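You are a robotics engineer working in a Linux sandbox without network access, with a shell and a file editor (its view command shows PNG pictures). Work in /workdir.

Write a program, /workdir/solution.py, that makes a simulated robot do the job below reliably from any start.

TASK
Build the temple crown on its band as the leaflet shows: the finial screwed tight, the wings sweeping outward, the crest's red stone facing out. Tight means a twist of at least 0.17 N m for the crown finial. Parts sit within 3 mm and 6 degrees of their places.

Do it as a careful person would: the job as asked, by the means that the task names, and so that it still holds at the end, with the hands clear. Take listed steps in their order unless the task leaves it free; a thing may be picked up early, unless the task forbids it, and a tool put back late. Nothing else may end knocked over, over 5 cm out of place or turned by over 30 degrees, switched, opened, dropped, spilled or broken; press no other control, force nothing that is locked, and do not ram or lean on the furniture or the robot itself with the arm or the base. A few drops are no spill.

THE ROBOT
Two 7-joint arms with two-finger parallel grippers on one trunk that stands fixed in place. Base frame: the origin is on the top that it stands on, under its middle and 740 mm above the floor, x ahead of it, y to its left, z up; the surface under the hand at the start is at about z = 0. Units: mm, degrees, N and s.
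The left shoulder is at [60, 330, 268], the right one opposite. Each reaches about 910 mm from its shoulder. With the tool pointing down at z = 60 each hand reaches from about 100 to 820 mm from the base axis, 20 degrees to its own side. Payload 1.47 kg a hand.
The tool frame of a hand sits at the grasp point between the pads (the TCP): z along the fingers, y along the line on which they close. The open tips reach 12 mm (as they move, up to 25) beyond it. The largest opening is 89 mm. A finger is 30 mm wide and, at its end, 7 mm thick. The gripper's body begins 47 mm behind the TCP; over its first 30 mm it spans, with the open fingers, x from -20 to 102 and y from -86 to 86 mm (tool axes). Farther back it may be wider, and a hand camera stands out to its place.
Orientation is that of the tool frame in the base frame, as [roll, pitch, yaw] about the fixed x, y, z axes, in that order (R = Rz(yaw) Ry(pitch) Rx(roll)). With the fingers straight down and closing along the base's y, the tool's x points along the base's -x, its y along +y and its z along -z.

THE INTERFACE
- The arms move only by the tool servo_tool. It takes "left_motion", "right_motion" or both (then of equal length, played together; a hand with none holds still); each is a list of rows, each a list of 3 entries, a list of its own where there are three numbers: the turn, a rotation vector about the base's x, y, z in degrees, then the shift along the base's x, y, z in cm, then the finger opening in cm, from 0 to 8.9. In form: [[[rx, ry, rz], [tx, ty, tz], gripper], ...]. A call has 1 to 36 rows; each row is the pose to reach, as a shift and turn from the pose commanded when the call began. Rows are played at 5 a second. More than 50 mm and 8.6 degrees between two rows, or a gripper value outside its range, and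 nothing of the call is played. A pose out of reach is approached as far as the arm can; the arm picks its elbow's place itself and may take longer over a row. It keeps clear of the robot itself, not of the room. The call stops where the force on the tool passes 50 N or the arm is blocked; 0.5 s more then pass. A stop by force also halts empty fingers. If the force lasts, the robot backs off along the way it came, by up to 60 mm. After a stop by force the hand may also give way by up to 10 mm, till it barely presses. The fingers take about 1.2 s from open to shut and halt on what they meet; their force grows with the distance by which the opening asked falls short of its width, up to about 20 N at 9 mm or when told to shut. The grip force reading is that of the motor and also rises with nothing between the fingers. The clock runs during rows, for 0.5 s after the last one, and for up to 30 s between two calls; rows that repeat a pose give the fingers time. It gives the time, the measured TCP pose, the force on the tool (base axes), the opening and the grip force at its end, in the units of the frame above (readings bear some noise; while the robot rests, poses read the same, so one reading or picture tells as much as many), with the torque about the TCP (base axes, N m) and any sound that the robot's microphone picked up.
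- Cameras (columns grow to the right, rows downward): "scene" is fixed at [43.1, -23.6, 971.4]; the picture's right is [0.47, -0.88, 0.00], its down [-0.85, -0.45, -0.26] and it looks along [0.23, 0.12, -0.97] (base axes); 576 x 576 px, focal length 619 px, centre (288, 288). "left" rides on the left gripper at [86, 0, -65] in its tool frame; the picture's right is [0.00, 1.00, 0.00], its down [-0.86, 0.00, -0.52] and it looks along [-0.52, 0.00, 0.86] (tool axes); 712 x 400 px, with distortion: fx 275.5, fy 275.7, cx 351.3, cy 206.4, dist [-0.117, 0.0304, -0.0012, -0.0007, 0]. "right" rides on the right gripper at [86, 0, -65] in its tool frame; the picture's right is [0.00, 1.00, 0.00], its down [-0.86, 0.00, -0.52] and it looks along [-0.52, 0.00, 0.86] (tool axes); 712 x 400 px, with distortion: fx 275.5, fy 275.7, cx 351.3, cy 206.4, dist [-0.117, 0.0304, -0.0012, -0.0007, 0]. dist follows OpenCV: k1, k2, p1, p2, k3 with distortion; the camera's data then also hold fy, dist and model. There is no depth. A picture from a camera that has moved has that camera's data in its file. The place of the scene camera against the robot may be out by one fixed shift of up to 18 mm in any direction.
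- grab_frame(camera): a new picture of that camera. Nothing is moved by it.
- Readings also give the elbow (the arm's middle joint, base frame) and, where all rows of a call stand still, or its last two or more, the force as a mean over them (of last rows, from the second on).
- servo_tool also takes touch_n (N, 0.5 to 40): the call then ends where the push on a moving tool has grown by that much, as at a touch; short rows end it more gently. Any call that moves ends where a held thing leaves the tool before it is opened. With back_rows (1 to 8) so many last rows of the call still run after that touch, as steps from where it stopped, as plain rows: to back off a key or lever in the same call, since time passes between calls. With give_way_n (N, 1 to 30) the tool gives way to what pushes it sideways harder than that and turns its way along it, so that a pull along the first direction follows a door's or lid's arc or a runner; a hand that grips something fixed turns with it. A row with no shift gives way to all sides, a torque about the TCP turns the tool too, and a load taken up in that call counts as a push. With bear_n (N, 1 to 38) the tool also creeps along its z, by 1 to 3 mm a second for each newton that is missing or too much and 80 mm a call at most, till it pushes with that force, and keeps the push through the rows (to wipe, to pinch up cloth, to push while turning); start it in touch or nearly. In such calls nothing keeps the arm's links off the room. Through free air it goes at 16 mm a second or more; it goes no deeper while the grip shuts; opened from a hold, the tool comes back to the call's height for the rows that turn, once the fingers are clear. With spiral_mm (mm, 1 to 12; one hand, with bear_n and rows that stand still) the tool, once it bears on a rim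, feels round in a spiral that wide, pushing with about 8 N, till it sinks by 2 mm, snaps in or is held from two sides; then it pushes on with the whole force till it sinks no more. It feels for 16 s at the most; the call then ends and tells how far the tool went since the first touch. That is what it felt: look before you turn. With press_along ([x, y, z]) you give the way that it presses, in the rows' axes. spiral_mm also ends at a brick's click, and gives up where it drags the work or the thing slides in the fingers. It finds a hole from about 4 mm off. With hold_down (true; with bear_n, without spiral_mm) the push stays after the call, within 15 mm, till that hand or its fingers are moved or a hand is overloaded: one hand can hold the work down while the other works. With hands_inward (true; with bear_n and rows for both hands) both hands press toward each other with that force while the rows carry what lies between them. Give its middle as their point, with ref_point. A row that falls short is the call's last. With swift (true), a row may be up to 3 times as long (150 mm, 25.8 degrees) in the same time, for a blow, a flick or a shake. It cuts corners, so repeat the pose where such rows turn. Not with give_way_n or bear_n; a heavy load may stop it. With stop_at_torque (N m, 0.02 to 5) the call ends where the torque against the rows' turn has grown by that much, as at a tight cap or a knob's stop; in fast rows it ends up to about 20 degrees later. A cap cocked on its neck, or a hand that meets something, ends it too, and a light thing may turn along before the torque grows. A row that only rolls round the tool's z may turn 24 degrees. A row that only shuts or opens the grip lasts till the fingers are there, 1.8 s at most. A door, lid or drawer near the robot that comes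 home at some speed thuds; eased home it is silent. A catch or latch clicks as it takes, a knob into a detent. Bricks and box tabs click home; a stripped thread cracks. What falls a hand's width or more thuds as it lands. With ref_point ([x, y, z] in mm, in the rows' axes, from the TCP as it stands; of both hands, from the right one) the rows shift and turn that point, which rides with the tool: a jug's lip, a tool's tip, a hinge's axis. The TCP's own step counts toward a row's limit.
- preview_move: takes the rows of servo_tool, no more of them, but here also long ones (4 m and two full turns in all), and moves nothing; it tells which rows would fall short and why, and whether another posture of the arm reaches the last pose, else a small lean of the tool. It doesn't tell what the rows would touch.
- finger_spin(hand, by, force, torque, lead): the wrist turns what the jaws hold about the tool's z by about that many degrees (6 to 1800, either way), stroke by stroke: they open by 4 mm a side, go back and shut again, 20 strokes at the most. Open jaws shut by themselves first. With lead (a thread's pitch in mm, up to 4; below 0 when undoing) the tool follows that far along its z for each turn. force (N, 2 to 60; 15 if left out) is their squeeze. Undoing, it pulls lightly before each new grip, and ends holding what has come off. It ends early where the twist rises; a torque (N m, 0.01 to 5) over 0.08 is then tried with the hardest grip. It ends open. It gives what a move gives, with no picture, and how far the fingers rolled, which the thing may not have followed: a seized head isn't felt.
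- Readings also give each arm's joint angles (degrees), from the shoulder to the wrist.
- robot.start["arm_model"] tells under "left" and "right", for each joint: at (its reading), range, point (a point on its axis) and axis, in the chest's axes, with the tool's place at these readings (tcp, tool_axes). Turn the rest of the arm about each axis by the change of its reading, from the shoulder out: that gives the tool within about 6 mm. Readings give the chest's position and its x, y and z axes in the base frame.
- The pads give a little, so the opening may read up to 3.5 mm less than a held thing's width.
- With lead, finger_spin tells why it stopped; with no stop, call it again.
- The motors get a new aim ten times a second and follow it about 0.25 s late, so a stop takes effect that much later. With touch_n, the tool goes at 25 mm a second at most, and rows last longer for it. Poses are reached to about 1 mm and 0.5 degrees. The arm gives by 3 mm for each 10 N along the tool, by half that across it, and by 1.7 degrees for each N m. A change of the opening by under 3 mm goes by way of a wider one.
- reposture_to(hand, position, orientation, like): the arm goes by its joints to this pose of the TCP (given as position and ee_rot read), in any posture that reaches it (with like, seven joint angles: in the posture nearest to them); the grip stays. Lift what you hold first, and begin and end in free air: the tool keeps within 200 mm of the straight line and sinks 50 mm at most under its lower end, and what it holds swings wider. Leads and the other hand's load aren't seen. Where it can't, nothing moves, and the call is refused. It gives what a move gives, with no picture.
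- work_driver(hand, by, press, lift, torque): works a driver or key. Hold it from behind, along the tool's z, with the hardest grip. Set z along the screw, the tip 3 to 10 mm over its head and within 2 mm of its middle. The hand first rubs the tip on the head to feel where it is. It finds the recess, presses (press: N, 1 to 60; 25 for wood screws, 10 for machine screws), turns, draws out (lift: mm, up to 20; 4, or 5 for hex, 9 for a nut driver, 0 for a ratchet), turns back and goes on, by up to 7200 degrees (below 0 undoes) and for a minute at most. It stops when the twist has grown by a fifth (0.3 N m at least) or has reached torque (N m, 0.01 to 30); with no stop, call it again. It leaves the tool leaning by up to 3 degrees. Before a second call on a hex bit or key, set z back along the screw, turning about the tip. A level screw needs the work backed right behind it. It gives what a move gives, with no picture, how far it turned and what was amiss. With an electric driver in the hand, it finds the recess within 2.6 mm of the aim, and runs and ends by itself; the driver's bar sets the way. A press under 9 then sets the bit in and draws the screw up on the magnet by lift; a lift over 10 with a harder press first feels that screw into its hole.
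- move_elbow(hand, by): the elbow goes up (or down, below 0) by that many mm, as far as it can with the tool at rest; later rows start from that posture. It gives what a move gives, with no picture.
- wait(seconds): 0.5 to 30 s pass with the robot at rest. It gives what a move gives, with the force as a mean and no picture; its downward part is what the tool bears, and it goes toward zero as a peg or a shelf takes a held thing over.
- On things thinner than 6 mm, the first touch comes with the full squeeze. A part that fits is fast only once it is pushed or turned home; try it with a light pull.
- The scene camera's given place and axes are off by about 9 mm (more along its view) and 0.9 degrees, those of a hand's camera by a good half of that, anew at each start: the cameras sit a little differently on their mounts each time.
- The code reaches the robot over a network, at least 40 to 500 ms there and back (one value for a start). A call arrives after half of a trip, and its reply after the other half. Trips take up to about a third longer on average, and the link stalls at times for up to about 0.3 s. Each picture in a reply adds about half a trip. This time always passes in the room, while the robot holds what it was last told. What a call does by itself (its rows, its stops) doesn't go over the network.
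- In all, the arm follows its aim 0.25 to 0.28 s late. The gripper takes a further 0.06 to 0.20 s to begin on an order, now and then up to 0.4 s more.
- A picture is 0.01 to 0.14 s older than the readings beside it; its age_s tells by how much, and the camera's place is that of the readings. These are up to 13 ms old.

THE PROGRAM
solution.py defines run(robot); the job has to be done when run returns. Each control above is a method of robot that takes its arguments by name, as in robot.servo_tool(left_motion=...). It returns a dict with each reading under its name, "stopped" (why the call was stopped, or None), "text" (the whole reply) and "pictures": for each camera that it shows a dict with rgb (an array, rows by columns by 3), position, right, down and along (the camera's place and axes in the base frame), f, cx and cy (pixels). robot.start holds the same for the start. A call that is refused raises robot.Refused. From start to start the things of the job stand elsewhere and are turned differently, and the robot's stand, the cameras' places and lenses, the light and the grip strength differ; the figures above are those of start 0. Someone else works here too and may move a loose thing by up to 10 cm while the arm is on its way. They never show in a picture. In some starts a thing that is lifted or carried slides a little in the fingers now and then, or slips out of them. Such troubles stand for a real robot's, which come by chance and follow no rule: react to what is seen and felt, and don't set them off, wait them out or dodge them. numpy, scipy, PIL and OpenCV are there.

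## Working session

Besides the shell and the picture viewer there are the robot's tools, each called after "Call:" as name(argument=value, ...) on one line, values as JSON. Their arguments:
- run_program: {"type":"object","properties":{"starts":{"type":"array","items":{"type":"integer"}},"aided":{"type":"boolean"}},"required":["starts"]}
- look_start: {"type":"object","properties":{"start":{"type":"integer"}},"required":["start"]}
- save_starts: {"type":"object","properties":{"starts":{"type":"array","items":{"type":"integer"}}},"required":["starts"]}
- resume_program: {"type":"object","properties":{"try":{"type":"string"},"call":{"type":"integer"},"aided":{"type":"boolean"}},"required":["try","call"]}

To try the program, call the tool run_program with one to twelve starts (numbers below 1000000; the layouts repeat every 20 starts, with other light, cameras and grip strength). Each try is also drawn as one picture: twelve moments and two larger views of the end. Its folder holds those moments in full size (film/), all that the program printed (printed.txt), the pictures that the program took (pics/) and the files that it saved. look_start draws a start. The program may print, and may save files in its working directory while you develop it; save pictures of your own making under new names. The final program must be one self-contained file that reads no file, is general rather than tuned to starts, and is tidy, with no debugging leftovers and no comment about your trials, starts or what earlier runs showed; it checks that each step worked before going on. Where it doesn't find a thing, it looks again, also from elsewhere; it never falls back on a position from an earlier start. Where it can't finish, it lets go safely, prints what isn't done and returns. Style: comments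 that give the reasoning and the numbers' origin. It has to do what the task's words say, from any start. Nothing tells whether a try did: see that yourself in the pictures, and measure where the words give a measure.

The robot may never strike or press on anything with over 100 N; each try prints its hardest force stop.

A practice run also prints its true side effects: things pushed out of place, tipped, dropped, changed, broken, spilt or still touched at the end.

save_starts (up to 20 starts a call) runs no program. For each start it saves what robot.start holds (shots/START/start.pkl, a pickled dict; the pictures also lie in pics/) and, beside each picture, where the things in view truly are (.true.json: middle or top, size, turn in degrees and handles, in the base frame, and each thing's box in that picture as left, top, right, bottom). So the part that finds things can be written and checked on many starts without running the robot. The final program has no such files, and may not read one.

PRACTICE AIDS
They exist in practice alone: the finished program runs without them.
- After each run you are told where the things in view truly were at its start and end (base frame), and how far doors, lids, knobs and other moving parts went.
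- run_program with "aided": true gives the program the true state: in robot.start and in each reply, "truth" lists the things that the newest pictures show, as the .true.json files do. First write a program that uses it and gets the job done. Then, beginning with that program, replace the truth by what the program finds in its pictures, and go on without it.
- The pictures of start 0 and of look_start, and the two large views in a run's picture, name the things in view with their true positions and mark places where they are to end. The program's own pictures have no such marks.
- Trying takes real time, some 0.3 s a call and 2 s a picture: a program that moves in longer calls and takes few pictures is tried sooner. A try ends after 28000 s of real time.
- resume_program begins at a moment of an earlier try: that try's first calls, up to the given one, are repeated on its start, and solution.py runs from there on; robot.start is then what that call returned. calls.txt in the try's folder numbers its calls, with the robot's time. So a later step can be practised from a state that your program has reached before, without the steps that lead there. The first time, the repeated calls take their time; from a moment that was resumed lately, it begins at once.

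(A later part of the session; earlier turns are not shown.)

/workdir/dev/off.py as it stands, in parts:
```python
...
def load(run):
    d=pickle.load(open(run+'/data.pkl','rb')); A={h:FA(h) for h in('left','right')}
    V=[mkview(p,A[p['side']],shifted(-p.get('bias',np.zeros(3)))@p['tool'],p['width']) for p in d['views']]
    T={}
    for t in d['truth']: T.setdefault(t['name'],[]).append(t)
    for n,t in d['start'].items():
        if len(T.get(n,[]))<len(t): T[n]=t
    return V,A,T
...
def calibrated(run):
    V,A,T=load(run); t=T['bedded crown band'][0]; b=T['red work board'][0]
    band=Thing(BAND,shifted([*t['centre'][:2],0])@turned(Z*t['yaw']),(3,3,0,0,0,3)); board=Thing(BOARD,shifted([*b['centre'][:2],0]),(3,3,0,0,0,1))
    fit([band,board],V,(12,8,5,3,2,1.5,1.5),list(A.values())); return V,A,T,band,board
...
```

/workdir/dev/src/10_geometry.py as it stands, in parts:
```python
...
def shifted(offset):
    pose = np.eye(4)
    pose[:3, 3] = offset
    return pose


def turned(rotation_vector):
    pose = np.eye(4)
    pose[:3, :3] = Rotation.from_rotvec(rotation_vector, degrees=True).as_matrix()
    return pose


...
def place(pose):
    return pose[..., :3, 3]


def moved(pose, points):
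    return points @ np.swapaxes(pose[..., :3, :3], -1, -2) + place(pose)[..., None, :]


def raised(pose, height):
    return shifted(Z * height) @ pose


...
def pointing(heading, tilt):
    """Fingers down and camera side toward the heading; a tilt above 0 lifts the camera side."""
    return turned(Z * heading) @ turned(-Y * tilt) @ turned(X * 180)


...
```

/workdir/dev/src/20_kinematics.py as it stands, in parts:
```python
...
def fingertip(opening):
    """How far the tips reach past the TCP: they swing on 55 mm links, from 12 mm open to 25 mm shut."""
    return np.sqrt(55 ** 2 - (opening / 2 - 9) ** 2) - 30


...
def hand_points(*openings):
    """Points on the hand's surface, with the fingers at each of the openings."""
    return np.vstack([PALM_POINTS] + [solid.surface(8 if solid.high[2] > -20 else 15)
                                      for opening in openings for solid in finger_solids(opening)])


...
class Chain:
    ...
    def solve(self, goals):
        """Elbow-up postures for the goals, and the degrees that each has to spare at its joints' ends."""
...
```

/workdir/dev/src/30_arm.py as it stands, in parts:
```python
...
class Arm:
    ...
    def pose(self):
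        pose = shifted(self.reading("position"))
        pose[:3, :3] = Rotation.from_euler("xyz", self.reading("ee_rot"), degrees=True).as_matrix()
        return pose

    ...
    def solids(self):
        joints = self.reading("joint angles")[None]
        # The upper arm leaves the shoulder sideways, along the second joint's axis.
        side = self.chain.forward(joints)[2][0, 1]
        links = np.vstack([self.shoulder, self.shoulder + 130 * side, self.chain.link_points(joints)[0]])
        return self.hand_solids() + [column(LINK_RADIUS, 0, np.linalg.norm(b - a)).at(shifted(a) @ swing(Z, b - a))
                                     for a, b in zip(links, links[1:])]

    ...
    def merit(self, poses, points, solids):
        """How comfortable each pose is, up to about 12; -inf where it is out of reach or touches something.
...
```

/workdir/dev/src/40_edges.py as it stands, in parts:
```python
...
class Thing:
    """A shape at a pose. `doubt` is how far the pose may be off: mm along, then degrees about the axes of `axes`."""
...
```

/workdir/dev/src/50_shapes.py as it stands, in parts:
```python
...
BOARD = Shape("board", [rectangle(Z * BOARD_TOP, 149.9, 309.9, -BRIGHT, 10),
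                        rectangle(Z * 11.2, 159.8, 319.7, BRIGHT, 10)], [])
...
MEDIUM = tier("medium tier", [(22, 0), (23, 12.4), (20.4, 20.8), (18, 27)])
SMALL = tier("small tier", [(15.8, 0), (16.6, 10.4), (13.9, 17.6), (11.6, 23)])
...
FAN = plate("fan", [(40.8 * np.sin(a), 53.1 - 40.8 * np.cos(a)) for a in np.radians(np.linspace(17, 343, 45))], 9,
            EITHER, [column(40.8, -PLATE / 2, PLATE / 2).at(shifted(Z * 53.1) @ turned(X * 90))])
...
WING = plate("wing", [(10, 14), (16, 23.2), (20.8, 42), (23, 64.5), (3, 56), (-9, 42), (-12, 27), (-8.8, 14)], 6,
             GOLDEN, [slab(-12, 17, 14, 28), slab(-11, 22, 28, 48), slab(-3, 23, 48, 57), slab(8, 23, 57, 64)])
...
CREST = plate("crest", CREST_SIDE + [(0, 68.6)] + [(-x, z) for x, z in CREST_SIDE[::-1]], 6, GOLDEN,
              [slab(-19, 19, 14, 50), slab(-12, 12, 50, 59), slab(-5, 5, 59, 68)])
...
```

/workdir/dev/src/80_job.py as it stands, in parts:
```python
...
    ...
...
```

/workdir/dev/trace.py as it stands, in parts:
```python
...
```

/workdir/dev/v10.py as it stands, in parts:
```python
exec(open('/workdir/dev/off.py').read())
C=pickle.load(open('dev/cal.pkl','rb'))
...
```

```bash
            self.call("move_elbow", hand=self.side, by=250)

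    def park(self, solids):
        """Moves out to the arm's own side, which leaves the whole board to the other one."""
        goal = shifted(self.shoulder * [1, 1, 0] + [150, 360 * self.outward, 290]) @ pointing(30 * self.outward, 0)
        if apart(self.pose, goal)[0] > 20:
            self.travel(goal, solids)

    def look(self):
        self.rows(still(self.opening, 2))  # a picture is older than its readings, so the hand has to be at rest
        picture = self.robot.grab_frame(camera=self.side)["pictures"][self.side]
        return View(picture, self, self.pose, self.hand_solids() + self.partner.solids())

    def look_at(self, target, heading, tilt, distance, solids):
        """A picture of the target from the pose asked for or a comfortable one near it; None if there is none."""
        changes = np.array(list(itertools.product((0, 12, -12, 25, -25, 40, -40), (0, 10, -10, -20), (0, 40))))
        poses = []
        for turn, lean, back in changes:
            tool = pointing(heading + turn, tilt + lean)
            poses.append(shifted(target - moved(tool @ CAMERA_MOUNT, Z * (distance + back))[0]) @ tool)
        everything = solids + [column(2000, 0, TRAVEL_FLOOR - 45)] + self.partner.load_solids()
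        merits = self.merit(np.array(poses), hand_points(FULL_OPENING), everything) - np.abs(changes).sum(axis=1) / 15
        if not np.isfinite(merits.max()):
            return None
        self.travel(poses[np.argmax(merits)], solids)
        if self.opening < FULL_OPENING:
            self.set_opening(FULL_OPENING)
        return self.look()

E
cat > dev/src/50_shapes.py <<'E'
# --------------------------------------------------------------------------- the board and the crown
# All sizes were measured from calibrated hand camera pictures. A part's frame is at its foot, z up.

BOARD_TOP, BOARD_HALF = 12, np.array([160, 320])
BOARD = Shape("board", [rectangle(Z * BOARD_TOP, 149.9, 309.9, -BRIGHT, 10),
                        rectangle(Z * 11.2, 159.8, 319.7, BRIGHT, 10)], [])
# The table and the board, and room left for what stands round it: the leaflet leans back behind it,
# a heaped basket is to its left and folded shirts are to its right.
SURROUNDINGS = [column(2000, -100, 0), Solid([*-BOARD_HALF, -100], [*BOARD_HALF, BOARD_TOP]),
                Solid([0, -900, -100], [400, 900, 400], frame=shifted(X * 170) @ turned(Y * 33)),
                Solid([-170, 322, 0], [400, 900, 70]), Solid([-170, 335, 0], [400, 900, 160]),
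                Solid([-170, -900, 0], [400, -325, 50])]
HOLDER = Solid([-15, -9, 0], [15, 9, 13])  # the wooden block that a plate stands in, in the plate's frame

# The band's frame is level with the table, 12 mm under its bed. The crest's socket is toward -y.
BED_RADIUS, BED_TOP, ROD_TOP, SOCKET_TOP, SOCKET_FLOOR = 75, 33, 158, 60, 47
SOCKETS = [(0, 40, 12.4), (47.5, 0, 9.4), (-47.5, 0, 9.4), (0, -40, 9.4)]  # x, y, half the length
SOCKET_STONE = np.array([0, -46, 52])
BAND_RIMS = [rim(35.1, 64.9, BRIGHT), rim(75.1, 32.8, GREY), wall([(2.6, 75), (2.6, 140)], EITHER)]
SOCKET_RIMS = [edges for x, y, half in SOCKETS
               for edges in (rectangle(np.array([x, y, SOCKET_TOP - 0.3]), half, 5.25, BRIGHT),
                             rectangle(np.array([x, y, SOCKET_TOP + 0.2]), half - 2.9, 2.35, -BRIGHT))]
BAND_BODY = [column(BED_RADIUS, BOARD_TOP, BED_TOP), column(35.5, BED_TOP, 65), column(3, 65, ROD_TOP)]
SOCKET_BODIES = [Solid([x - half, y - 5.25, 44], [x + half, y + 5.25, SOCKET_TOP]) for x, y, half in SOCKETS]


class Part(Shape):
    """A shape that can be handled.

    `width` is its size between the pads, `grips` are tool poses in its frame with a cost each, `spins` are the
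    turns that leave it the same, and `postures` are the ways it may rest: first the usual ones, then the others.
    """

    def __init__(self, name, edges, solids, cores, width, grips, spins, postures):
        super().__init__(name, edges, solids, cores)
        self.width, self.spins, self.postures = width, spins, postures
        self.grips, self.costs = (np.array(values) for values in zip(*grips))
        self.flat = width == PLATE
        self.approach = min(width + 26, FULL_OPENING)  # the opening that goes down over it
        self.release = width + 9  # just enough to clear it, since the tower leaves the fingers little room


def grip_at(point, orientation, width, side, depth):
    """The tool pose that has the point `depth` behind the fingertips and `side` off the pads' middle."""
    return shifted(point) @ orientation @ shifted([-side, 0, depth - fingertip(width)])


def round_part(name, edges, solids, cores, waist):
    """A turned part, held across its widest ring, `waist` above its foot."""
    width, height = 2 * solids[0].half[0], solids[-1].high[2]
    grips = []
    for tilt in (0, 15, -15, 30, -30, 40, -40, 50, -50, 60, -60, 75, -75, 90, -90):
        # The waist is as far inside both edges of the pad as leaves the pad's corner 2.5 mm above the foot.
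        inset = (waist - 2.5) / (np.cos(np.radians(tilt)) + abs(np.sin(np.radians(tilt))))
        grips.append((grip_at(Z * waist, pointing(0, tilt), width, np.sign(tilt) * (inset - 16), inset), abs(tilt) / 12))
    # Held half-way between its foot and its side, a part that is upside down can be laid over.
    grips += [(grip_at(Z * (height - 18), pointing(0, tilt), width, 0, 6), 8) for tilt in (135, -135)]
    postures = [np.eye(4), turned(Y * 180)], [*all_round(6, turned(Y * 20)), *all_round(12, turned(Y * 90))]
    return Part(name, edges, solids, cores, width, grips, all_round(24), postures)


def tier(name, profile):
    (base, _), (bulge, waist), (neck, shoulder), (top, height) = profile
    edges = [rim(top, height, BRIGHT, side=(1, 0.4)), rim(3.2, height, -BRIGHT), wall(profile, EITHER),
             rim(base, 0, BRIGHT, up=-1)[::2], rim(3.2, 0, -BRIGHT, up=-1)]
    return round_part(name, edges, [column(bulge, 0, shoulder), column(neck, shoulder, height)], [], waist)


def slab(left, right, bottom, top):
    return Solid([left, -PLATE / 2, bottom], [right, PLATE / 2, top])


def plate(name, corners, tab, tone, solids):
    """A flat ornament on a 14 mm tab; `tab` is half its width. It is held by its faces."""
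    outline = [(-tab, 0), (tab, 0), (tab, 14), *corners, (-tab, 14), (-tab, 0)]
    rim_points = np.array([[x, 0, z] for x, z in outline])
    grips = []
    for x, z in itertools.product(range(-24, 25, 6), range(30, 85, 6)):
        if cv2.pointPolygonTest(np.float32(outline), (x, z), True) >= 7:
            for heading, tilt in itertools.product((0, 180), range(-60, 61, 10)):
                tool = grip_at([x, 0, z], pointing(heading, tilt), PLATE, 0, 12)
                if moved(inverse(tool), rim_points)[:, 2].min() > -40:  # it stays short of the gripper's body
                    # Held near its tab, a plate is least apt to swivel between the pads.
                    grips.append((tool, np.hypot(2 * x, z - 30) / 20 + abs(tilt) / 40))
    postures = all_round(4), [*all_round(24, turned(X * 90)), *all_round(24, turned(-X * 90))]
    return Part(name, [cutout(outline, tone)], solids + [slab(-tab, tab, 0, 14)], [], PLATE, grips, all_round(1), postures)


LARGE = tier("large tier", [(28.2, 0), (29.2, 13), (26.3, 24.4), (24, 31)])
MEDIUM = tier("medium tier", [(22, 0), (23, 12.4), (20.4, 20.8), (18, 27)])
SMALL = tier("small tier", [(15.8, 0), (16.6, 10.4), (13.9, 17.6), (11.6, 23)])
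FINIAL_BODY = [column(12.2, 0, 13), column(7.1, 13, 29)]
FINIAL = round_part("finial", [wall([(0, 0), (12.2, 0), (12.2, 13), (7.1, 16.8), (10, 25), (7, 30), (3.2, 36), (0.6, 42)],
                                    GOLDEN)], FINIAL_BODY + [column(10, 18, 30), column(5, 30, 42)], FINIAL_BODY, 9)
FAN = plate("fan", [(40.8 * np.sin(a), 53.1 - 40.8 * np.cos(a)) for a in np.radians(np.linspace(17, 343, 45))], 9,
            EITHER, [column(40.8, -PLATE / 2, PLATE / 2).at(shifted(Z * 53.1) @ turned(X * 90))])
# A wing sweeps toward its +x.
WING = plate("wing", [(10, 14), (16, 23.2), (20.8, 42), (23, 64.5), (3, 56), (-9, 42), (-12, 27), (-8.8, 14)], 6,
             GOLDEN, [slab(-12, 17, 14, 28), slab(-11, 22, 28, 48), slab(-3, 23, 48, 57), slab(8, 23, 57, 64)])
CREST_SIDE = [(9.8, 14), (16.8, 24), (19.2, 35.6), (14.4, 49.3)]
CREST = plate("crest", CREST_SIDE + [(0, 68.6)] + [(-x, z) for x, z in CREST_SIDE[::-1]], 6, GOLDEN,
              [slab(-19, 19, 14, 50), slab(-12, 12, 50, 59), slab(-5, 5, 59, 68)])
CREST_STONE = np.array([0, -2.5, 37])

# The leaflet's steps, with each part's seat in the band's frame. The stone and the wings' tips point outward.
FLIP = turned(Z * 180)
STEPS = [(LARGE, shifted(Z * 66)), (MEDIUM, shifted(Z * 97)), (SMALL, shifted(Z * 124)), (FINIAL, shifted(Z * 147)),
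         (FAN, shifted([0, 40, SOCKET_FLOOR])), (WING, shifted([47.5, 0, SOCKET_FLOOR])),
         (WING, shifted([-47.5, 0, SOCKET_FLOOR]) @ FLIP), (CREST, shifted([0, -40, SOCKET_FLOOR]))]
THREAD_LENGTH, THREAD_PITCH = 6.5, 1.5  # the finial meets the thread this far above its seat


def band_shape(mounted, with_sockets=True):
    """The band, partly hidden by the parts on it. Without its sockets and plates it looks the same all round."""
    solids = BAND_BODY + SOCKET_BODIES * with_sockets + [solid.at(seat) for part, seat in mounted
                                                         for solid in part.solids if with_sockets or not part.flat]
    return Shape("band", BAND_RIMS + SOCKET_RIMS * with_sockets, solids, solids)

E
python3 - <<'E'
p='/workdir/dev/src/60_search.py'; s=open(p).read()
a=s.index('def grid'); b=s.index('def busy_spots'); s=s[:a]+s[b:]
s=s[:s.index('def search')]+'''def search(shape, guesses, doubt, others=(), tries=3, axes=None):
    """The best fit of the shape from the likeliest guesses. A guess is an array of shifted poses with its views."""
    starts = []
    for poses, views in guesses:
        scores = likeness(shape, poses, views, others)
        starts.append((scores.max(), poses[np.argmax(scores)], views))
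    best = Thing(shape, np.eye(4))
    for _, pose, views in sorted(starts, key=lambda start: -start[0])[:tries]:
        thing = Thing(shape, pose, doubt, axes)
        fit([thing], views, (4, 3, 2, 1.5), others=others)
        best = max(best, thing, key=lambda candidate: candidate.support)
    return best


def stone_side(pose, stone, views, others):
    """Above 0 if a red stone is at that point of the -y side, below 0 if it is on the far side, 0 if unseen.

    Gold and silver both mirror the red felt, so the stone's redness is weighed against the metal beside it.
    """
    seen = []
    for side, frame in ((1, pose), (-1, pose @ FLIP)):
        points = moved(frame, stone + np.outer([0, -1, 1], X) * (9 if stone is CREST_STONE else 7))
        for view in views:
            facing = unit(place(view.camera) - points[0]) @ -frame[:3, 1]
            if facing > 0.25 and view.shows(points - frame[:3, 1] * 2, others).all():
                colours = view.colours(view.project(points))
                green = colours[:, 1] / (colours[:, 0] + 10)
                seen.append(side * (green[1:].min() - green[0] - 0.1) * facing)
    return sum(seen)

'''
open(p,'w').write(s)
E
cat > dev/src/70_table.py <<'E'

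# --------------------------------------------------------------------------- what is on the table

FOUND = 0.42  # the share of a thing's edges that has to show: 0.5 to 0.8 do on the thing itself, under 0.4 elsewhere
ROUND_DOUBT, PLATE_DOUBT, BAND_DOUBT = (3, 3, 3, 10, 10, 0), (3, 3, 2, 4, 4, 5), (3, 3, 0, 0, 0, 3)


class Table:
    """Where the board, the band and the parts are, as the hand cameras have last shown them."""

    def __init__(self, arms):
        self.arms = arms
        self.board = self.band = None
        self.mounted = []  # the steps that are done
        self.loose = []  # the other parts, as far as they were found
        self.holders = []  # (part, pose) of each plate that was seen standing in its holder
        self.surveys = 0

    def surroundings(self):
        return [solid.at(self.board.pose) for solid in SURROUNDINGS] if self.board else []

    def solids(self, without=None):
        """Everything that a hand has to keep off."""
        return (self.surroundings() + [HOLDER.at(pose) for _, pose in self.holders]
                + [solid for thing in [self.band] + self.loose if thing is not without for solid in thing.solids()])

    def park(self):
        for arm in self.arms:
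            arm.park(self.surroundings())

    def views_from(self, arm, aims):
        """Pictures for aims of (target, heading, tilt, distance). The other arm makes way first."""
        arm.partner.park(self.surroundings())
        views = [arm.look_at(np.array(target, float), *way, self.surroundings()) for target, *way in aims]
        return [view for view in views if view]

    def overviews(self):
        """Each arm looks over its half of the table, and at every new survey from a little elsewhere."""
        turn = (0, 30, -30)[self.surveys % 3]
        self.surveys += 1
        return [view for arm in self.arms for view in self.views_from(arm, [
            ([x, y * arm.outward, 0], turn - heading * arm.outward, tilt, 360)
            for x, y, heading, tilt in ((290, 290, 0, 25), (290, 70, 0, 25), (240, 150, 130, 10))])]

    def orbit(self, arm, turns):
        """Pictures from round the band; the turns count from the far side as the arm's shoulder sees it."""
        target = place(self.band.pose) * [1, 1, 0] + Z * 70
        distance = 235 + 40 * any(part is FINIAL for part, _ in self.mounted)
        beyond = heading_of(target - arm.shoulder)
        return self.views_from(arm, [(target, beyond + turn, -5, distance) for turn in turns])

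    def survey(self):
        """Finds everything afresh."""
        views = self.overviews()
        if self.band is None or not self.refit_band(views):
            self.band = None
            views += self.find_band(views)
        else:
            views += self.orbit(self.nearest_arm(place(self.band.pose)), (-110, 0, 110))
        # From above the plates are seen edge-on; their faces show from before and behind the board.
        middle = moved(self.board.pose, np.array([-45, -200, 45]))[0]
        views += self.views_from(self.nearest_arm(middle), [(middle, 0, -15, 270), (middle, 165, -10, 250)])
        self.park()
        self.find_parts(views)

    def nearest_arm(self, point):
        return min(self.arms, key=lambda arm: np.linalg.norm(arm.shoulder - point))

    def find_band(self, overviews):
        """Finds board and band and, by them, how the cameras really sit on the hands. Returns the new pictures."""

        def roughly(shape, middles, half, step):
            # Until the cameras are calibrated their pictures disagree by several pixels, so each stands alone.
            found = max((search(shape, [(spread(shifted(middle), grid(half, half, step)), [view]) for middle in middles],
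                                (5, 5, 10, 0, 0, 1), tries=2) for view in overviews), key=lambda thing: thing.support)
            if found.support < FOUND:
                raise Trouble(f"the {shape.name} is not to be seen")
            return Thing(shape, shifted(place(found.pose) * [1, 1, 0]), (15, 15, 0, 0, 0, 1))

        self.board = board = roughly(BOARD, grid(40, 240, 40).reshape(-1, 3) + X * 320, 20, 4)
        self.band = roughly(band_shape(self.mounted, False), grid(180, 300, 60).reshape(-1, 3) + place(board.pose), 30, 3)
        orbits = [view for arm in self.arms[::-1] for view in self.orbit(arm, (-140, -70, 0, 70, 140))]
        views, band, self.band = overviews + orbits, self.band, None
        fit([band, board], views, (24, 16, 12, 8, 5, 3, 2), calibrate=self.arms)
        shape = band_shape(self.mounted)
        band = search(shape, [(pose[None], orbits[::2]) for pose in band.pose @ all_round(120)], BAND_DOUBT, tries=2)
        # The sockets look nearly the same after half a turn; the stone on the crest's socket tells the front.
        side = stone_side(band.pose, SOCKET_STONE, orbits, band.solids())
        band = Thing(shape, band.pose @ FLIP if side < 0 else band.pose, BAND_DOUBT)
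        fit([band, board], views, (3, 2, 1.5, 1.5), calibrate=self.arms)
        if band.support < FOUND or abs(side) < 0.05:
            raise Trouble("the band does not show clearly")
        self.band = band
        return orbits

    def refit_band(self, views, others=()):
        """Follows a small shift of the band. False if it is no longer there."""
        band = Thing(band_shape(self.mounted), self.band.pose, BAND_DOUBT)
        fit([band], views, (5, 3, 2, 1.5), others=others)
        if band.support > FOUND:
            self.band = band
        return band.support > FOUND

    def rested(self, part, posture, spots):
        """The part's poses with its middle over the spots, let down on the table, the board or the band's bed."""
        points = moved(posture, part.points - part.middle)
        points = points[points[:, 2] < points[:, 2].min() + BOARD_TOP]
        under = spots.reshape(-1, 1, 3) + points
        ground = BOARD_TOP * np.all(np.abs(moved(inverse(self.board.pose), under)[..., :2]) < BOARD_HALF, axis=-1)
        ground[np.linalg.norm((under - place(self.band.pose))[..., :2], axis=-1) < BED_RADIUS] = BED_TOP
        poses = spread(posture @ shifted(-part.middle), spots * [1, 1, 0])
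        poses[:, 2, 3] += (ground - points[:, 2]).max(axis=1)
        return poses

    def find_parts(self, views):
        """Looks for every part that is not on the band yet, first resting in the usual ways, then in any."""
        missing = [part for part, _ in STEPS[len(self.mounted):]]
        self.loose = []
        if thing := self.find_at_seat(views):
            self.loose.append(thing)
            missing.pop(0)
        area = moved(self.board.pose, grid(240, 350, 2.5) + [-25, 0, 25])
        spots = busy_spots([view for view in views if place(view.camera)[2] > 300], area, 50)
        for rank in (0, 1):
            for part in list(missing):
                others = [solid for thing in [self.band] + self.loose for solid in thing.solids()]
                guesses = []
                for spot in spots:
                    if clearance(spot[None, None] + Z * 10, others + STAND)[0] > 0:
                        near = best_views(views, spot + Z * 12, others, 5)
                        guesses += [(self.rested(part, posture, grid(24, 24, 3) + spot), near)
                                    for posture in part.postures[rank]]
                thing = search(part, guesses, PLATE_DOUBT if part.flat else ROUND_DOUBT, others, tries=6)
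                if thing.support > FOUND + 0.1 * (rank == 0) and self.accept(thing, views, others):
                    missing.remove(part)

    def accept(self, thing, views, others):
        """Takes a find into the list, unless it is a known thing again or a crest whose stone cannot be told."""
        part = thing.shape
        if clearance(moved(thing.pose, part.middle)[None], others)[0] < 3:
            return False
        if part is CREST:
            side = stone_side(thing.pose, CREST_STONE, views, others)
            if abs(side) < 0.02:
                return False
            thing.pose = thing.pose @ FLIP if side < 0 else thing.pose
        self.loose.append(thing)
        if part.flat and thing.pose[2, 2] > 0.95 and all(apart(thing.pose, pose)[0] > 20 for _, pose in self.holders):
            self.holders.append((part, thing.pose))
        return True

    def find_at_seat(self, views):
        """The part of the next step if it is on the band at or a little above its seat, else None."""
        part, seat = STEPS[len(self.mounted)]
        others = [solid for solid in self.band.solids() if solid.half[0] > 3]  # the rod is inside the part
        poses = spread(self.band.pose @ seat, np.outer(np.arange(0, 12, 1.5), Z))
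        near = best_views(views, moved(poses[0], part.middle)[0] + Z * 20, [], 6)
        thing = search(part, [(poses, near)], (1, 1, 3, 3, 3, 3 * part.flat), others)
        return thing if thing.support > FOUND else None

    def free_spots(self):
        """The three roomiest places on the board, well apart."""
        spots = moved(self.board.pose, grid(100, 260, 20).reshape(-1, 3) + Z * (BOARD_TOP + 15))
        solids = self.solids()[len(SURROUNDINGS):]
        room, chosen = clearance(spots[:, None], solids, far=120.0), []
        for _ in range(3):
            chosen.append(spots[np.argmax(room)])
            room[np.linalg.norm(spots - chosen[-1], axis=1) < 80] = 0
        return np.array(chosen)

E
cat > dev/src/80_job.py <<'E'

# --------------------------------------------------------------------------- the job

TRIES = 6  # for each step
TIGHT = 0.25  # N m: the 0.17 asked for, and a margin for the wrist sensor's noise of about 0.05


class Builder:
    """Carries the parts to their seats."""

    def __init__(self, robot):
        self.arms = left, right = Arm(robot, "left"), Arm(robot, "right")
        left.partner, right.partner = right, left
        self.table = Table((right, left))

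    def plan(self, part, goals):
        """The arm, the loose thing, the spin and the grip that suit both picking it up and one of the goals."""
        plans = []
        for arm, thing in itertools.product(self.arms, [thing for thing in self.table.loose if thing.shape is part]):
            solids = self.table.solids(without=thing)
            picks = thing.pose @ part.spins[None] @ part.grips[:, None]
            # The hand comes straight down, so the fingers must point downward and be level with each other.
            usable = (picks[..., 2, 2] < -0.45) & (np.abs(picks[..., 2, 1]) < 0.25)
            at_pick = np.full(usable.shape, -np.inf)
            at_pick[usable] = arm.merit(picks[usable], hand_points(part.approach, part.width), solids)
            places = goals[None] @ part.grips[:, None]
            usable = np.isfinite(at_pick.max(axis=1))[:, None] & (places[..., 2, 2] < 0.1)
            at_goal = np.full(usable.shape, -np.inf)
            at_goal[usable] = arm.merit(places[usable], hand_points(part.width, part.release), solids)
            scores = at_pick.max(axis=1) + at_goal.max(axis=1) - part.costs
            best = np.argmax(scores)
            plans.append((scores[best], (arm, thing, part.spins[np.argmax(at_pick[best])], part.grips[best])))
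        if not plans:
            raise Trouble(f"the {part.name} is not to be seen")
        score, plan = max(plans, key=lambda plan: plan[0])
        return plan if np.isfinite(score) else None

    def pick(self, arm, thing, spin, grip):
        part, table = thing.shape, self.table
        top = moved(thing.pose, part.points)[:, 2].max()
        tool = thing.pose @ spin @ grip
        lift = top + 20 - moved(tool, hand_points(part.width))[:, 2].min()
        arm.travel(raised(tool, lift), table.surroundings())
        # It may have been moved since it was last seen.
        seen = Thing(part, thing.pose, (2, 2, 0.5, 1, 1, 2 * part.flat))
        fit([seen], [arm.look()], (4, 3, 2, 1.5), others=table.band.solids()[:2])
        if seen.support < (0.25 if part.flat else FOUND):
            raise Trouble(f"the {part.name} is no longer where it was")
        tool = seen.pose @ spin @ grip
        arm.set_opening(part.approach)
        arm.settle(raised(tool, lift))
        arm.glide(raised(tool, 4), 10, touch_n=6)
        if not arm.stopped:
            arm.settle(raised(tool, 2))
            arm.glide(tool, touch_n=6)
        if place(arm.pose)[2] > place(tool)[2] + 3:
            raise Trouble(f"the hand met something on its way down to the {part.name}")
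        arm.part, arm.held = part, inverse(arm.pose) @ seen.pose @ spin
        arm.held[1, 3] = 0  # the fingers centre it
        arm.set_opening(0)
        table.loose.remove(thing)
        if not arm.holds():
            arm.part = None
            arm.set_opening(part.approach)
            raise Trouble(f"the fingers did not close properly on the {part.name}")
        arm.glide(raised(arm.pose, 25), 6)
        if arm.stopped or not arm.holds():
            raise Trouble(f"the {part.name} did not come up with the hand")

    def measure_hold(self, arm, view):
        """Finds the part between the fingers. It can only have slid and swivelled in the plane of the pads."""
        part, tool = arm.part, arm.pose
        pads = tool @ shifted(Z * (fingertip(part.width) - 10))
        slides = grid(10, 10, 2)[..., [0, 2, 1]] @ tool[:3, :3].T
        guesses = [(spread(nudged(tool @ arm.held, pads, np.r_[0, 0, 0, Y * swivel]), slides), [view])
                   for swivel in range(-24, 25, 6)]
        seen = search(part, guesses, (3, 0.3, 3, 0.5, 5, 0.5), axes=pads)
        if seen.support < 0.3:
            raise Trouble(f"the {part.name} does not show clearly in the hand")
        arm.held = inverse(tool) @ seen.pose

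    def choose(self, arm, goals):
        """Which of the goals the hand can best bring its part to."""
        part = arm.part
        # The fingers may come to rest on something a little before the part does.
        merits = np.max([arm.merit(raised(goals @ inverse(arm.held), early), hand_points(part.width, part.release),
                                   self.table.solids()) - early for early in (0, 3)], axis=0)
        if not np.isfinite(merits.max()):
            raise Trouble(f"there is no room for the hand as it holds the {part.name}")
        return np.argmax(merits)

    def show(self, arm):
        """A hand's own camera sees a held plate only edge-on, so the other hand's camera looks at its face."""
        around = self.table.surroundings()
        poses = np.array([shifted([330, y * arm.outward, 230]) @ turned(Z * yaw)
                          for y in (60, 0, 120) for yaw in (0, 180, 25, -25, 155, 205)])
        merits = arm.merit(poses @ inverse(arm.held), hand_points(PLATE), around) - np.arange(len(poses)) / 10
        arm.travel(poses[np.argmax(merits)] @ inverse(arm.held), around)
        pose = arm.pose @ arm.held
        face = pose[:3, 1] * np.sign(pose[1, 1]) * arm.partner.outward
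        view = arm.partner.look_at(moved(pose, Z * 25)[0], heading_of(face), -45, 200, around)
        if view is None:
            raise Trouble("the other hand cannot look at the plate")
        self.measure_hold(arm, view)
        arm.partner.park(around)

    def insert(self, arm, tool, depth):
        """Lowers the part to the tool pose by touch. For the last `depth` mm it runs in a slot or on the rod."""
        part = arm.part

        def height():
            return place(arm.pose)[2] - place(tool)[2]

        arm.glide(raised(tool, depth + 4), 10, touch_n=5)
        if arm.stopped:
            raise Trouble(f"the {part.name} met something above its place")
        arm.settle(raised(tool, depth + 3))
        arm.glide(raised(tool, max(depth - 8, -2)), 2, touch_n=4)
        if depth and height() > depth - 2.2 and arm.holds():
            arm.rows(still(0, 2), bear_n=8, spiral_mm=3, press_along=[0, 0, -1])
            if height() > depth - 2.8:
                raise Trouble(f"the {part.name} did not go in")
        if depth > 8 and height() > 0.5:
            arm.glide(raised(arm.pose, -height() - 3), 5, touch_n=8)
        # A tier that the fingers keep just off its seat slides down the rod by itself.
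        if height() > (3 if part.flat else 10) or not arm.holds():
            raise Trouble(f"the {part.name} did not go all the way down")

    def release(self, arm):
        part, arm.part = arm.part, None
        arm.set_opening(part.release)
        arm.glide(raised(arm.pose, 30), 10, touch_n=8)

    def seat(self, arm, seat):
        """Brings the held part to its seat on the band."""
        part, table = arm.part, self.table
        seats = raised(seat, THREAD_LENGTH * (part is FINIAL)) @ part.spins
        depth = (SOCKET_TOP if part.flat else ROD_TOP) - seats[0, 2, 3]
        for tries_left in (2, 1, 0):
            try:
                if part.flat:
                    self.show(arm)
                goal = seats[self.choose(arm, table.band.pose @ seats)]
                arm.travel(raised(table.band.pose @ goal @ inverse(arm.held), depth + 25), table.surroundings())
                view = arm.look()
                if not part.flat:
                    self.measure_hold(arm, view)
                    self.choose(arm, table.band.pose @ goal[None])
                if not table.refit_band([view], arm.load_solids()):
                    table.band_lost = True
                    raise Trouble("the band is no longer where it was")
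                self.insert(arm, table.band.pose @ goal @ inverse(arm.held), depth)
                return self.release(arm)
            except Trouble:
                if not tries_left or not arm.holds():
                    raise

    def rests(self, part, postures):
        """Poses in which the part could be left on a free stretch of the board."""
        spots = self.table.free_spots()
        return np.vstack([self.table.rested(part, posture, spots) for posture in postures])

    def put_down(self, arm, goals, depth=0):
        tool = goals[self.choose(arm, goals)] @ inverse(arm.held)
        arm.travel(raised(tool, depth + 25), self.table.surroundings())
        self.insert(arm, tool, depth)
        self.release(arm)

    def tighten(self):
        """Screws the finial down from straight above, with the fingers centred on the rod."""
        table = self.table
        finial = next(thing for thing in table.loose if thing.shape is FINIAL)
        start = raised(table.band.pose, place(finial.pose)[2])
        tools = start @ all_round(24, FINIAL.grips[0])
        points, solids = hand_points(FINIAL.approach), table.solids(without=finial)
        table.park()
        # The wrist needs room to roll both ways.
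        merits = [arm.merit(tools, points, solids) - np.abs(arm.chain.solve(tools)[0][:, 6]) / 30 for arm in self.arms]
        which, best = np.unravel_index(np.argmax(merits), np.shape(merits))
        arm, tool = self.arms[which], tools[best]
        arm.travel(raised(tool, 60), table.surroundings())
        if not table.refit_band([arm.look()], finial.solids()):
            raise Trouble("the band is no longer where it was")
        tool[:2, 3] = place(table.band.pose)[:2]
        arm.set_opening(FINIAL.approach)
        arm.glide(raised(tool, 3), 10, touch_n=5)
        if arm.stopped:
            raise Trouble("the hand met something on its way down to the finial")
        arm.settle(tool)
        for _ in range(6):  # one call gives 20 strokes, which is about a third of the thread
            arm.call("finger_spin", hand=arm.side, by=1800, force=15, torque=TIGHT, lead=THREAD_PITCH)
            if arm.stopped:
                break
        tight = "torque asked for" in str(arm.stopped)
        arm.set_opening(FINIAL.approach)
        arm.glide(raised(arm.pose, 45), 10, touch_n=8)
        if not tight:
            raise Trouble("the finial did not come tight")
        return arm

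    def check_seat(self, arm):
        """Looks at the part just put on the band, and lists it as loose there."""
        table = self.table
        part, _ = STEPS[len(table.mounted)]
        views = table.orbit(arm, (-110, 0, 110))
        thing = table.find_at_seat(views) if table.refit_band(views) else None
        if thing is None:
            raise Trouble(f"the {part.name} is not to be seen on the band")
        table.loose = [other for other in table.loose if apart(other.pose, thing.pose)[0] > 15] + [thing]

    def seated(self, part, seat, above=0):
        """The loose thing that is within 2.5 mm and 5 degrees of the seat, or up to so much higher; else None."""
        for thing in self.table.loose:
            offset = inverse(self.table.band.pose @ seat) @ thing.pose
            distance = np.linalg.norm(place(offset) - Z * np.clip(offset[2, 3], 0, above))
            angle = np.linalg.norm(turn_of(offset)) if part.flat else angle_between(offset[:3, 2], Z)
            if thing.shape is part and distance < 2.5 and angle < 5:
                return thing
        return None

    def step(self, part, seat):
        """One try at a step, from what the table was last seen to hold."""
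        table, loose_by = self.table, (THREAD_LENGTH + 1) * (part is FINIAL)
        if not self.seated(part, seat, loose_by):
            table.park()
            plan = self.plan(part, table.band.pose @ raised(seat, loose_by) @ part.spins)
            if plan is None:
                return self.turn_over(part)
            self.pick(*plan)
            self.seat(plan[0], seat)
            self.check_seat(plan[0])
        if part is FINIAL and self.seated(part, seat, loose_by):
            self.check_seat(self.tighten())
        thing = self.seated(part, seat)
        if thing is None:
            raise Trouble(f"the {part.name} is not at its place")
        table.loose.remove(thing)
        table.mounted.append((part, seat))
        table.band.shape = band_shape(table.mounted)

    def turn_over(self, part):
        """No one grip takes the part from where it is to its seat, so it is put down in a better way first."""
        for postures in (all_round(12), all_round(12, turned(Y * 90))):
            goals = raised(self.rests(part, postures), 3)
            if plan := self.plan(part, goals):
                self.pick(*plan)
                self.put_down(plan[0], goals)
                raise Trouble(f"the {part.name} had to be put down for a new grip")
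        raise Trouble(f"no hand can get at the {part.name}")

    def clear_hands(self):
        """Puts down whatever is still held, and parks both arms."""
        for arm in self.arms:
            if arm.holds():
                part = arm.part
                if part.flat:
                    self.show(arm)
                    taken = [thing.pose for thing in self.table.loose]
                    goals = [pose for kind, pose in self.table.holders
                             if kind is part and all(apart(pose, other)[0] > 20 for other in taken)]
                    self.put_down(arm, np.array(goals), 13)
                else:
                    self.put_down(arm, self.rests(part, [*all_round(12), *all_round(12, turned(Y * 90))]))
            arm.part = None
        for arm in self.arms:
            arm.park(self.table.surroundings())
            arm.set_opening(FULL_OPENING)

    def build(self):
        known = False
        for part, seat in STEPS:
            for tries_left in range(TRIES - 1, -1, -1):
                try:
                    if not known:
                        self.clear_hands()
                        self.table.survey()
                    self.step(part, seat)
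                    known = True
                    break
                except Trouble as trouble:
                    known = False
                    print(f"{part.name}: {trouble}")
                    if not tries_left:
                        return


def run(robot):
    builder = Builder(robot)
    builder.build()
    builder.clear_hands()
    left = [part.name for part, _ in STEPS[len(builder.table.mounted):]]
    print("Not done: " + ", ".join(left) if left else "The crown is built.")
E
cat > dev/trace.py <<'E'


# ---- dev tracing
import pickle, builtins, time, traceback
np.set_printoptions(precision=1, suppress=True, linewidth=220)
_LOG = open("log.txt", "w"); _S = dict(truth={}, n=0, clock=0, views=[])
def log(*a): builtins.print("%3d %5.0f %4.0f" % (_S['n'], _S['clock'], time.process_time()), *a, file=_LOG, flush=True)
def print(*a): builtins.print(*a); log("PRINT", *a)
_N = {'large tier': 'large crown tier', 'medium tier': 'medium crown tier', 'small tier': 'small crown tier', 'finial': 'crown finial', 'fan': 'round crown fan', 'wing': 'crown wing', 'crest': 'leaf crest', 'band': 'bedded crown band'}
def _desc(t):
    c = moved(t.pose, t.shape.middle if t.shape.name != 'band' else Z * 85)[0]; s = "%s %s tilt %.0f yaw %.0f sup %.2f" % (t.shape.name, c, angle_between(t.pose[:3, 2], Z), heading_of(t.pose[:3, 0]), t.support)
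    tr = _S['truth'].get(_N.get(t.shape.name))
    if tr:
        q = min(tr, key=lambda q: np.linalg.norm(q['centre'] - c)); s += " | err %s true tilt %s yaw %s" % (c - q['centre'], q.get('tilt', 0), q['yaw'])
    return s
def _wrap(cls, name, after=None, before=None):
    f = getattr(cls, name)
    def g(self, *a, **k):
        if before: before(self, *a, **k)
        try: r = f(self, *a, **k)
        except Trouble as e:
            if not getattr(e, 'said', 0): e.said = 1; log("TROUBLE in", name, e)
            raise
        if after: after(self, r, *a, **k)
        return r
    setattr(cls, name, g)
class _Robot:
    def __init__(s, r): s.r = r; s.start = r.start; s.Refused = r.Refused; s.note(r.start)
    def note(s, rep):
        T = {}
        for t in rep.get('truth') or []: T.setdefault(t['name'], []).append(t)
        _S['truth'].update(T); _S['clock'] = rep.get('clock', _S['clock'])
    def __getattr__(s, name):
        def f(**k):
            rep = getattr(s.r, name)(**k); _S['n'] += 1; s.note(rep); tx = rep['text']
            opts = {a: b for a, b in k.items() if 'motion' not in a}
            if name != 'grab_frame':
                h = k.get('hand') or ('left' if 'left_motion' in k else 'right')
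                extra = [l for l in tx.splitlines() if not l.startswith(('left_', 'right_', 'clock', 'chest', 'truth')) and l.strip()]
                if rep['stopped'] or name == 'finger_spin' or 'spiral_mm' in k or any(w in tx for w in ('reach', 'sound', 'heard', 'short')):
                    log("   ", name, h, opts, np.array(rep[h + '_position']), 'w', rep[h + '_width'], 'F', rep[h + '_contact_force'], '|', ' / '.join(extra)[:420])
            return rep
        return f
def _keep(arm, v):
    if v is not None and not hasattr(v, 'k'):
        v.k = len(_S['views']); _S['views'].append(dict({k: x for k, x in v.picture.items() if k != 'rgb'}, jpg=cv2.imencode('.png', v.picture['rgb'])[1], side=arm.side, tool=v.tool, width=arm.width, hiders=[(s.low, s.high, s.cylinder, s.frame) for s in v.hiders], n=_S['n'], truth=dict(_S['truth'])))
_wrap(Arm, 'look', _keep)
_wrap(Arm, 'look_at', lambda s, r, *a: r is None and log('no view', s.side, a[:4]))
_wrap(Arm, 'travel', None)
_wrap(Table, 'find_band', lambda s, r, v: log(_desc(s.band), 'board', place(s.board.pose), '%.2f' % s.board.support, [np.r_[place(a.mount_error), turn_of(a.mount_error)] for a in s.arms]))
_wrap(Table, 'find_parts', lambda s, r, v: [log('  found', _desc(t)) for t in s.loose], lambda s, v: log('find_parts views', [x.k for x in v]))
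_wrap(Table, 'refit_band', lambda s, r, v, *a: log('  refit', r, [x.k for x in v], _desc(s.band)))
_wrap(Table, 'find_at_seat', lambda s, r, v: log('  at seat', r and (_desc(r), 'off', place(inverse(s.band.pose @ STEPS[len(s.mounted)][1]) @ r.pose))))
def _plan(s, r, part, goals):
    if r is None: return log('PLAN none', part.name)
    arm, t, spin, g = r; T = t.pose @ spin @ g
    log('PLAN', part.name, arm.side, 'grip', place(g), 'z', g[:3, 2].round(2).tolist(), 'x', g[:3, 0].round(2).tolist(), 'tool', place(T), 'heading %.0f' % heading_of(T[:3, 0]), arm.chain.solve(T[None])[0][0].round())
_wrap(Builder, 'plan', _plan)
_wrap(Builder, 'pick', lambda s, r, arm, *a: log('  picked w', arm.width, 'view', len(_S['views']) - 1))
def _mh(s, r, arm, v):
    d = arm.held @ inverse(_S['held']); t = Thing(arm.part, arm.pose @ arm.held); t.support = _S['last'].support
    log('  held view', v.k, 'foot moved', place(arm.held) - place(_S['held']), 'turn', turn_of(d), _desc(t))
_wrap(Builder, 'measure_hold', _mh, lambda s, arm, v: _S.update(held=arm.held.copy()))
_search = search
def search(*a, **k): _S['last'] = r = _search(*a, **k); return r
_fit = fit
def fit(things, views, *a, **k):
    _fit(things, views, *a, **k)
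    if traceback.extract_stack(limit=2)[0].name == 'pick': log('  hover', _desc(things[0]))
_wrap(Builder, 'insert', lambda s, r, arm, tool, depth: log('  inserted off', place(arm.pose) - place(tool), 'F', arm.reading('contact_force'), arm.reading('joint angles').round()))
for _n in ('seat', 'show', 'choose', 'tighten', 'put_down', 'turn_over', 'check_seat', 'step'): _wrap(Builder, _n)
_run = run
def run(robot):
    _init = Builder.__init__
    def init(s, r): _init(s, r); _S['b'] = s
    Builder.__init__ = init
    try: _run(_Robot(robot))
    except Exception: log(traceback.format_exc()); raise
    finally:
        b = _S['b']; pickle.dump(dict(views=_S['views'], mounts={a.side: a.mount_error for a in b.arms}, band=b.table.band and b.table.band.pose, board=b.table.board and b.table.board.pose), open('trace.pkl', 'wb')); log('END')
E
cat > dev/build.sh <<'E'
#!/bin/bash
cd /workdir; cat dev/src/[1-9]*.py > dev/final.py
if [ "$1" = final ]; then cp dev/final.py solution.py; else cat dev/final.py dev/trace.py > solution.py; fi
python3 -c "import ast;ast.parse(open('/workdir/solution.py').read())" && wc -l solution.py
E
chmod +x dev/build.sh; dev/build.sh; cat >> dev/off.py <<'E'
BAND=band_shape([]); ROUND_BAND=band_shape([],False)
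E
sed -i 's/\[1-7\]\*/[1-9]*/' dev/off.py; time python3 -c "
exec(open('dev/off.py').read())
for p,_ in STEPS: print(p.name,len(p.grips),len(p.points),p.width)
print(len(hand_points(30)),len(hand_points(30,4)))
import pickle; d=pickle.load(open('shots/0/start.pkl','rb')); print(d.keys()); print(np.array(d['arm_model']['left']['range']).tolist())"
```

```text
1441 solution.py
large tier 17 470 58.4
medium tier 17 282 46.0
small tier 17 162 33.2
finial 17 192 24.4
fan 1680 362 4
wing 234 148 4
wing 234 148 4
crest 338 164 4
994 1558
dict_keys(['stopped', 'text', 'clock', 'left_position', 'left_ee_rot', 'left_contact_force', 'left_wrist_torque', 'left_width', 'left_grasp_force', 'left_joint angles', 'left_elbow', 'right_position', 'right_ee_rot', 'right_contact_force', 'right_wrist_torque', 'right_width', 'right_grasp_force', 'right_joint angles', 'right_elbow', 'chest position', 'chest axes', 'pictures', 'arm_model'])
[[-175.0, 175.0], [-116.0, 118.0], [-175.0, 175.0], [-3.0, 181.0], [-175.0, 175.0], [-95.0, 178.0], [-175.0, 175.0]]
real	0m2.350s
user	0m1.123s
sys	0m0.283s
```

```bash
cd /workdir; ls shots/0 shots/0/pics | head -20; cat > dev/p1.py <<'E'
exec(open('/workdir/dev/off.py').read())
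import json
NAMES={'large crown tier':LARGE,'medium crown tier':MEDIUM,'small crown tier':SMALL,'crown finial':FINIAL,'round crown fan':FAN,'crown wing':WING,'leaf crest':CREST}
class R: pass
def truth(k):
    T={}
    for f in glob.glob(f'shots/{k}/**/*scene*.true.json',recursive=True):
        j=json.load(open(f)); j=j if isinstance(j,list) else j.get('things') or j.get('truth')
        for t in j: T.setdefault(t['name'],[]).append(t)
    return T
def setup(k,bandpose=None):
    r=R(); r.start=pickle.load(open(f'shots/{k}/start.pkl','rb')); b=Builder(r); T=truth(k); tb=b.table
    for a in b.arms:
        g=shifted(a.shoulder*[1,1,0]+[150,360*a.outward,290])@pointing(30*a.outward,0)
        a.reply=dict(a.reply); a.reply[a.side+'_position']=place(g); a.reply[a.side+'_ee_rot']=Rotation.from_matrix(g[:3,:3]).as_euler('xyz',degrees=True); a.reply[a.side+'_joint angles']=a.chain.solve(g[None])[0][0]
    t=T['bedded crown band'][0]; tb.band=Thing(BAND,shifted([*t['centre'][:2],0])@turned(Z*t['yaw']) if bandpose is None else bandpose); tb.board=Thing(BOARD,shifted([*T['red work board'][0]['centre'][:2],0]))
    for n,p in NAMES.items():
        for t in T[n]:
            P=shifted(t['centre'])@turned(-Y*t.get('tilt',0))@turned(Z*t['yaw']*p.flat)@shifted(-p.middle)
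            tb.loose.append(Thing(p,P))
            if p.flat: tb.holders.append((p,P))
    return b
def simulate(b,steps=range(8)):
    tb=b.table; out=''
    for i,(part,seat) in enumerate(STEPS):
        t0=time.time(); p=None
        if i in steps:
          p=b.plan(part,tb.band.pose@raised(seat,7.5*(part is FINIAL))@part.spins)
          if p is None: out+=' | NONE '+part.name
          else:
            arm,th,spin,g=p; k=[np.allclose(g,x) for x in part.grips].index(True); T=th.pose@spin@g
            m1=arm.merit(T[None],hand_points(part.approach,part.width),tb.solids(without=th))[0]; m2=arm.merit(tb.band.pose@raised(seat,7.5*(part is FINIAL))@part.spins@g,hand_points(part.width,part.release),tb.solids(without=th)).max()
            out+=' | %s%s t%+.0f %.0f/%.0f %.0fs'%(arm.side[0],'(%.0f,%.0f)'%tuple(moved(g,Z*(fingertip(4)-12))[0][::2]) if part.flat else '',np.degrees(np.arctan2(g[2,0],-g[2,2])),m1,m2,time.time()-t0)
        tb.loose.remove(p[1] if p else [t for t in tb.loose if t.shape is part][0]); tb.mounted.append((part,seat)); tb.band.shape=band_shape(tb.mounted)
    return out
if __name__=='__main__':
    for k in range(int(sys.argv[1]),20,2): print('%2d'%k,simulate(setup(k)),flush=True)
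E
(python3 dev/p1.py 0 > /tmp/a.txt &  python3 dev/p1.py 1 > /tmp/b.txt; wait); cat /tmp/a.txt /tmp/b.txt | sort -n
```

```text
shots/0:
pics
start.pkl

shots/0/pics:
000_left.json
000_left.png
000_left.true.json
000_right.json
000_right.png
000_right.true.json
000_scene.json
000_scene.png
000_scene.true.json
 0  | r t+40 10/10 3s | r t-30 10/10 3s | NONE small tier | l t+0 10/12 7s | l(-24,72) t-50 12/12 34s | r(6,42) t-10 9/12 7s | r(6,42) t+50 7/12 3s | NONE crest
 1  | r t+40 10/10 2s | l t+0 10/10 6s | r t-30 9/10 4s | l t-15 10/12 6s | r(-24,72) t-50 12/12 25s | r(6,42) t+50 10/8 9s | r(6,42) t-40 6/12 3s | NONE crest
 2  | l t+40 10/10 4s | r t+40 12/10 3s | l t-30 10/10 2s | r t+0 10/12 2s | r(-12,84) t-20 12/11 13s | r(6,42) t+50 10/11 3s | r(6,42) t-40 6/8 3s | NONE crest
 3  | r t+40 10/10 1s | r t+15 10/10 3s | r t+0 10/10 4s | l t+0 10/12 3s | l(12,84) t-20 12/11 19s | l(6,42) t-10 11/12 7s | r(6,42) t+50 7/12 3s | NONE crest
 4  | r t+40 10/10 3s | l t+0 10/10 3s | l t+0 10/10 3s | r t+0 10/12 3s | l(-12,84) t-20 12/8 17s | r(6,48) t-30 6/9 6s | r(6,42) t+60 8/11 2s | NONE crest
 5  | l t+40 10/10 2s | r t-30 11/10 3s | r t+0 10/9 2s | r t+0 10/12 2s | l(-12,84) t-20 12/10 18s | r(6,42) t+50 10/10 5s | r(6,42) t+60 8/5 4s | NONE crest
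 6  | l t+40 11/10 3s | r t-15 8/10 2s | r t+0 10/10 2s | r t-15 10/12 1s | l(-12,84) t+20 12/11 19s | r(6,42) t+50 10/12 3s | r(6,42) t+60 8/11 2s | NONE crest
 7  | l t+40 10/10 3s | r t-15 10/10 2s | l t+0 10/10 2s | r t-30 9/12 3s | r(-24,72) t-50 12/12 20s | r(6,42) t+50 10/5 8s | r(12,48) t-50 7/12 3s | NONE crest
 8  | l t+40 10/10 3s | r t+0 10/10 2s | l t+0 10/10 2s | l t+0 10/12 2s | r(24,72) t-40 11/11 14s | l(6,42) t-10 9/12 4s | r(6,48) t+50 8/6 1s | NONE crest
 9  | r t+40 10/10 2s | r t-15 7/10 2s | l t+0 10/10 2s | r t+0 10/12 2s | r(-12,84) t+20 12/11 14s | l(6,42) t-10 9/12 4s | NONE wing | NONE crest
10  | r t+40 12/10 2s | r t+0 10/10 2s | r t+0 10/10 2s | r t+0 10/12 2s | l(-12,84) t+20 12/11 16s | l(6,42) t-10 11/12 4s | r(6,42) t+40 6/11 2s | NONE crest
11  | l t+40 10/10 2s | r t-30 9/10 2s | r t-15 10/9 2s | l t-30 10/12 1s | l(-24,72) t+50 12/12 12s | NONE wing | r(6,48) t-30 6/12 1s | NONE crest
12  | l t+40 10/10 2s | l t-15 10/10 2s | l t+0 10/10 2s | l t+0 10/12 1s | r(12,84) t-20 11/11 13s | r(6,48) t-30 6/12 3s | r(6,42) t+60 8/7 2s | NONE crest
13  | l t+40 10/10 2s | l t+0 10/10 2s | r t+15 10/10 2s | r t+50 10/12 1s | r(24,72) t-40 11/11 12s | l(6,42) t-10 9/12 4s | NONE wing | NONE crest
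14  | r t+40 10/10 2s | l t+0 10/10 2s | l t-15 9/10 2s | r t-15 9/12 2s | l(-24,72) t-40 12/11 11s | r(6,42) t+50 10/11 3s | r(6,42) t+40 6/12 2s | NONE crest
15  | l t+40 10/10 1s | r t-15 10/9 2s | r t-30 8/10 1s | r t+0 10/11 2s | r(-24,72) t-50 12/12 13s | r(6,48) t+50 10/7 4s | r(12,48) t-50 7/12 2s | NONE crest
16  | l t+40 10/10 2s | r t+0 10/10 3s | l t+0 10/10 2s | r t+0 10/12 2s | l(-12,84) t+20 12/10 13s | r(6,42) t+50 10/10 4s | r(6,42) t+60 8/11 2s | NONE crest
17  | l t+40 10/10 2s | r t-15 7/10 1s | r t-30 9/10 2s | r t+0 10/12 2s | r(24,72) t-40 12/11 13s | r(6,48) t-30 11/12 3s | r(6,42) t+50 10/7 1s | NONE crest
18  | r t+40 10/10 3s | r t+0 9/10 2s | l t+0 7/10 1s | r t+15 10/12 2s | l(12,84) t-20 12/11 16s | l(6,42) t-10 11/12 5s | r(6,42) t+50 7/11 2s | NONE crest
19  | l t-40 11/10 2s | r t+0 10/10 2s | l t+0 10/10 3s | r t+0 10/12 2s | r(24,72) t-40 12/11 13s | r(6,42) t+40 10/11 4s | r(6,42) t+50 8/12 3s | NONE crest
```

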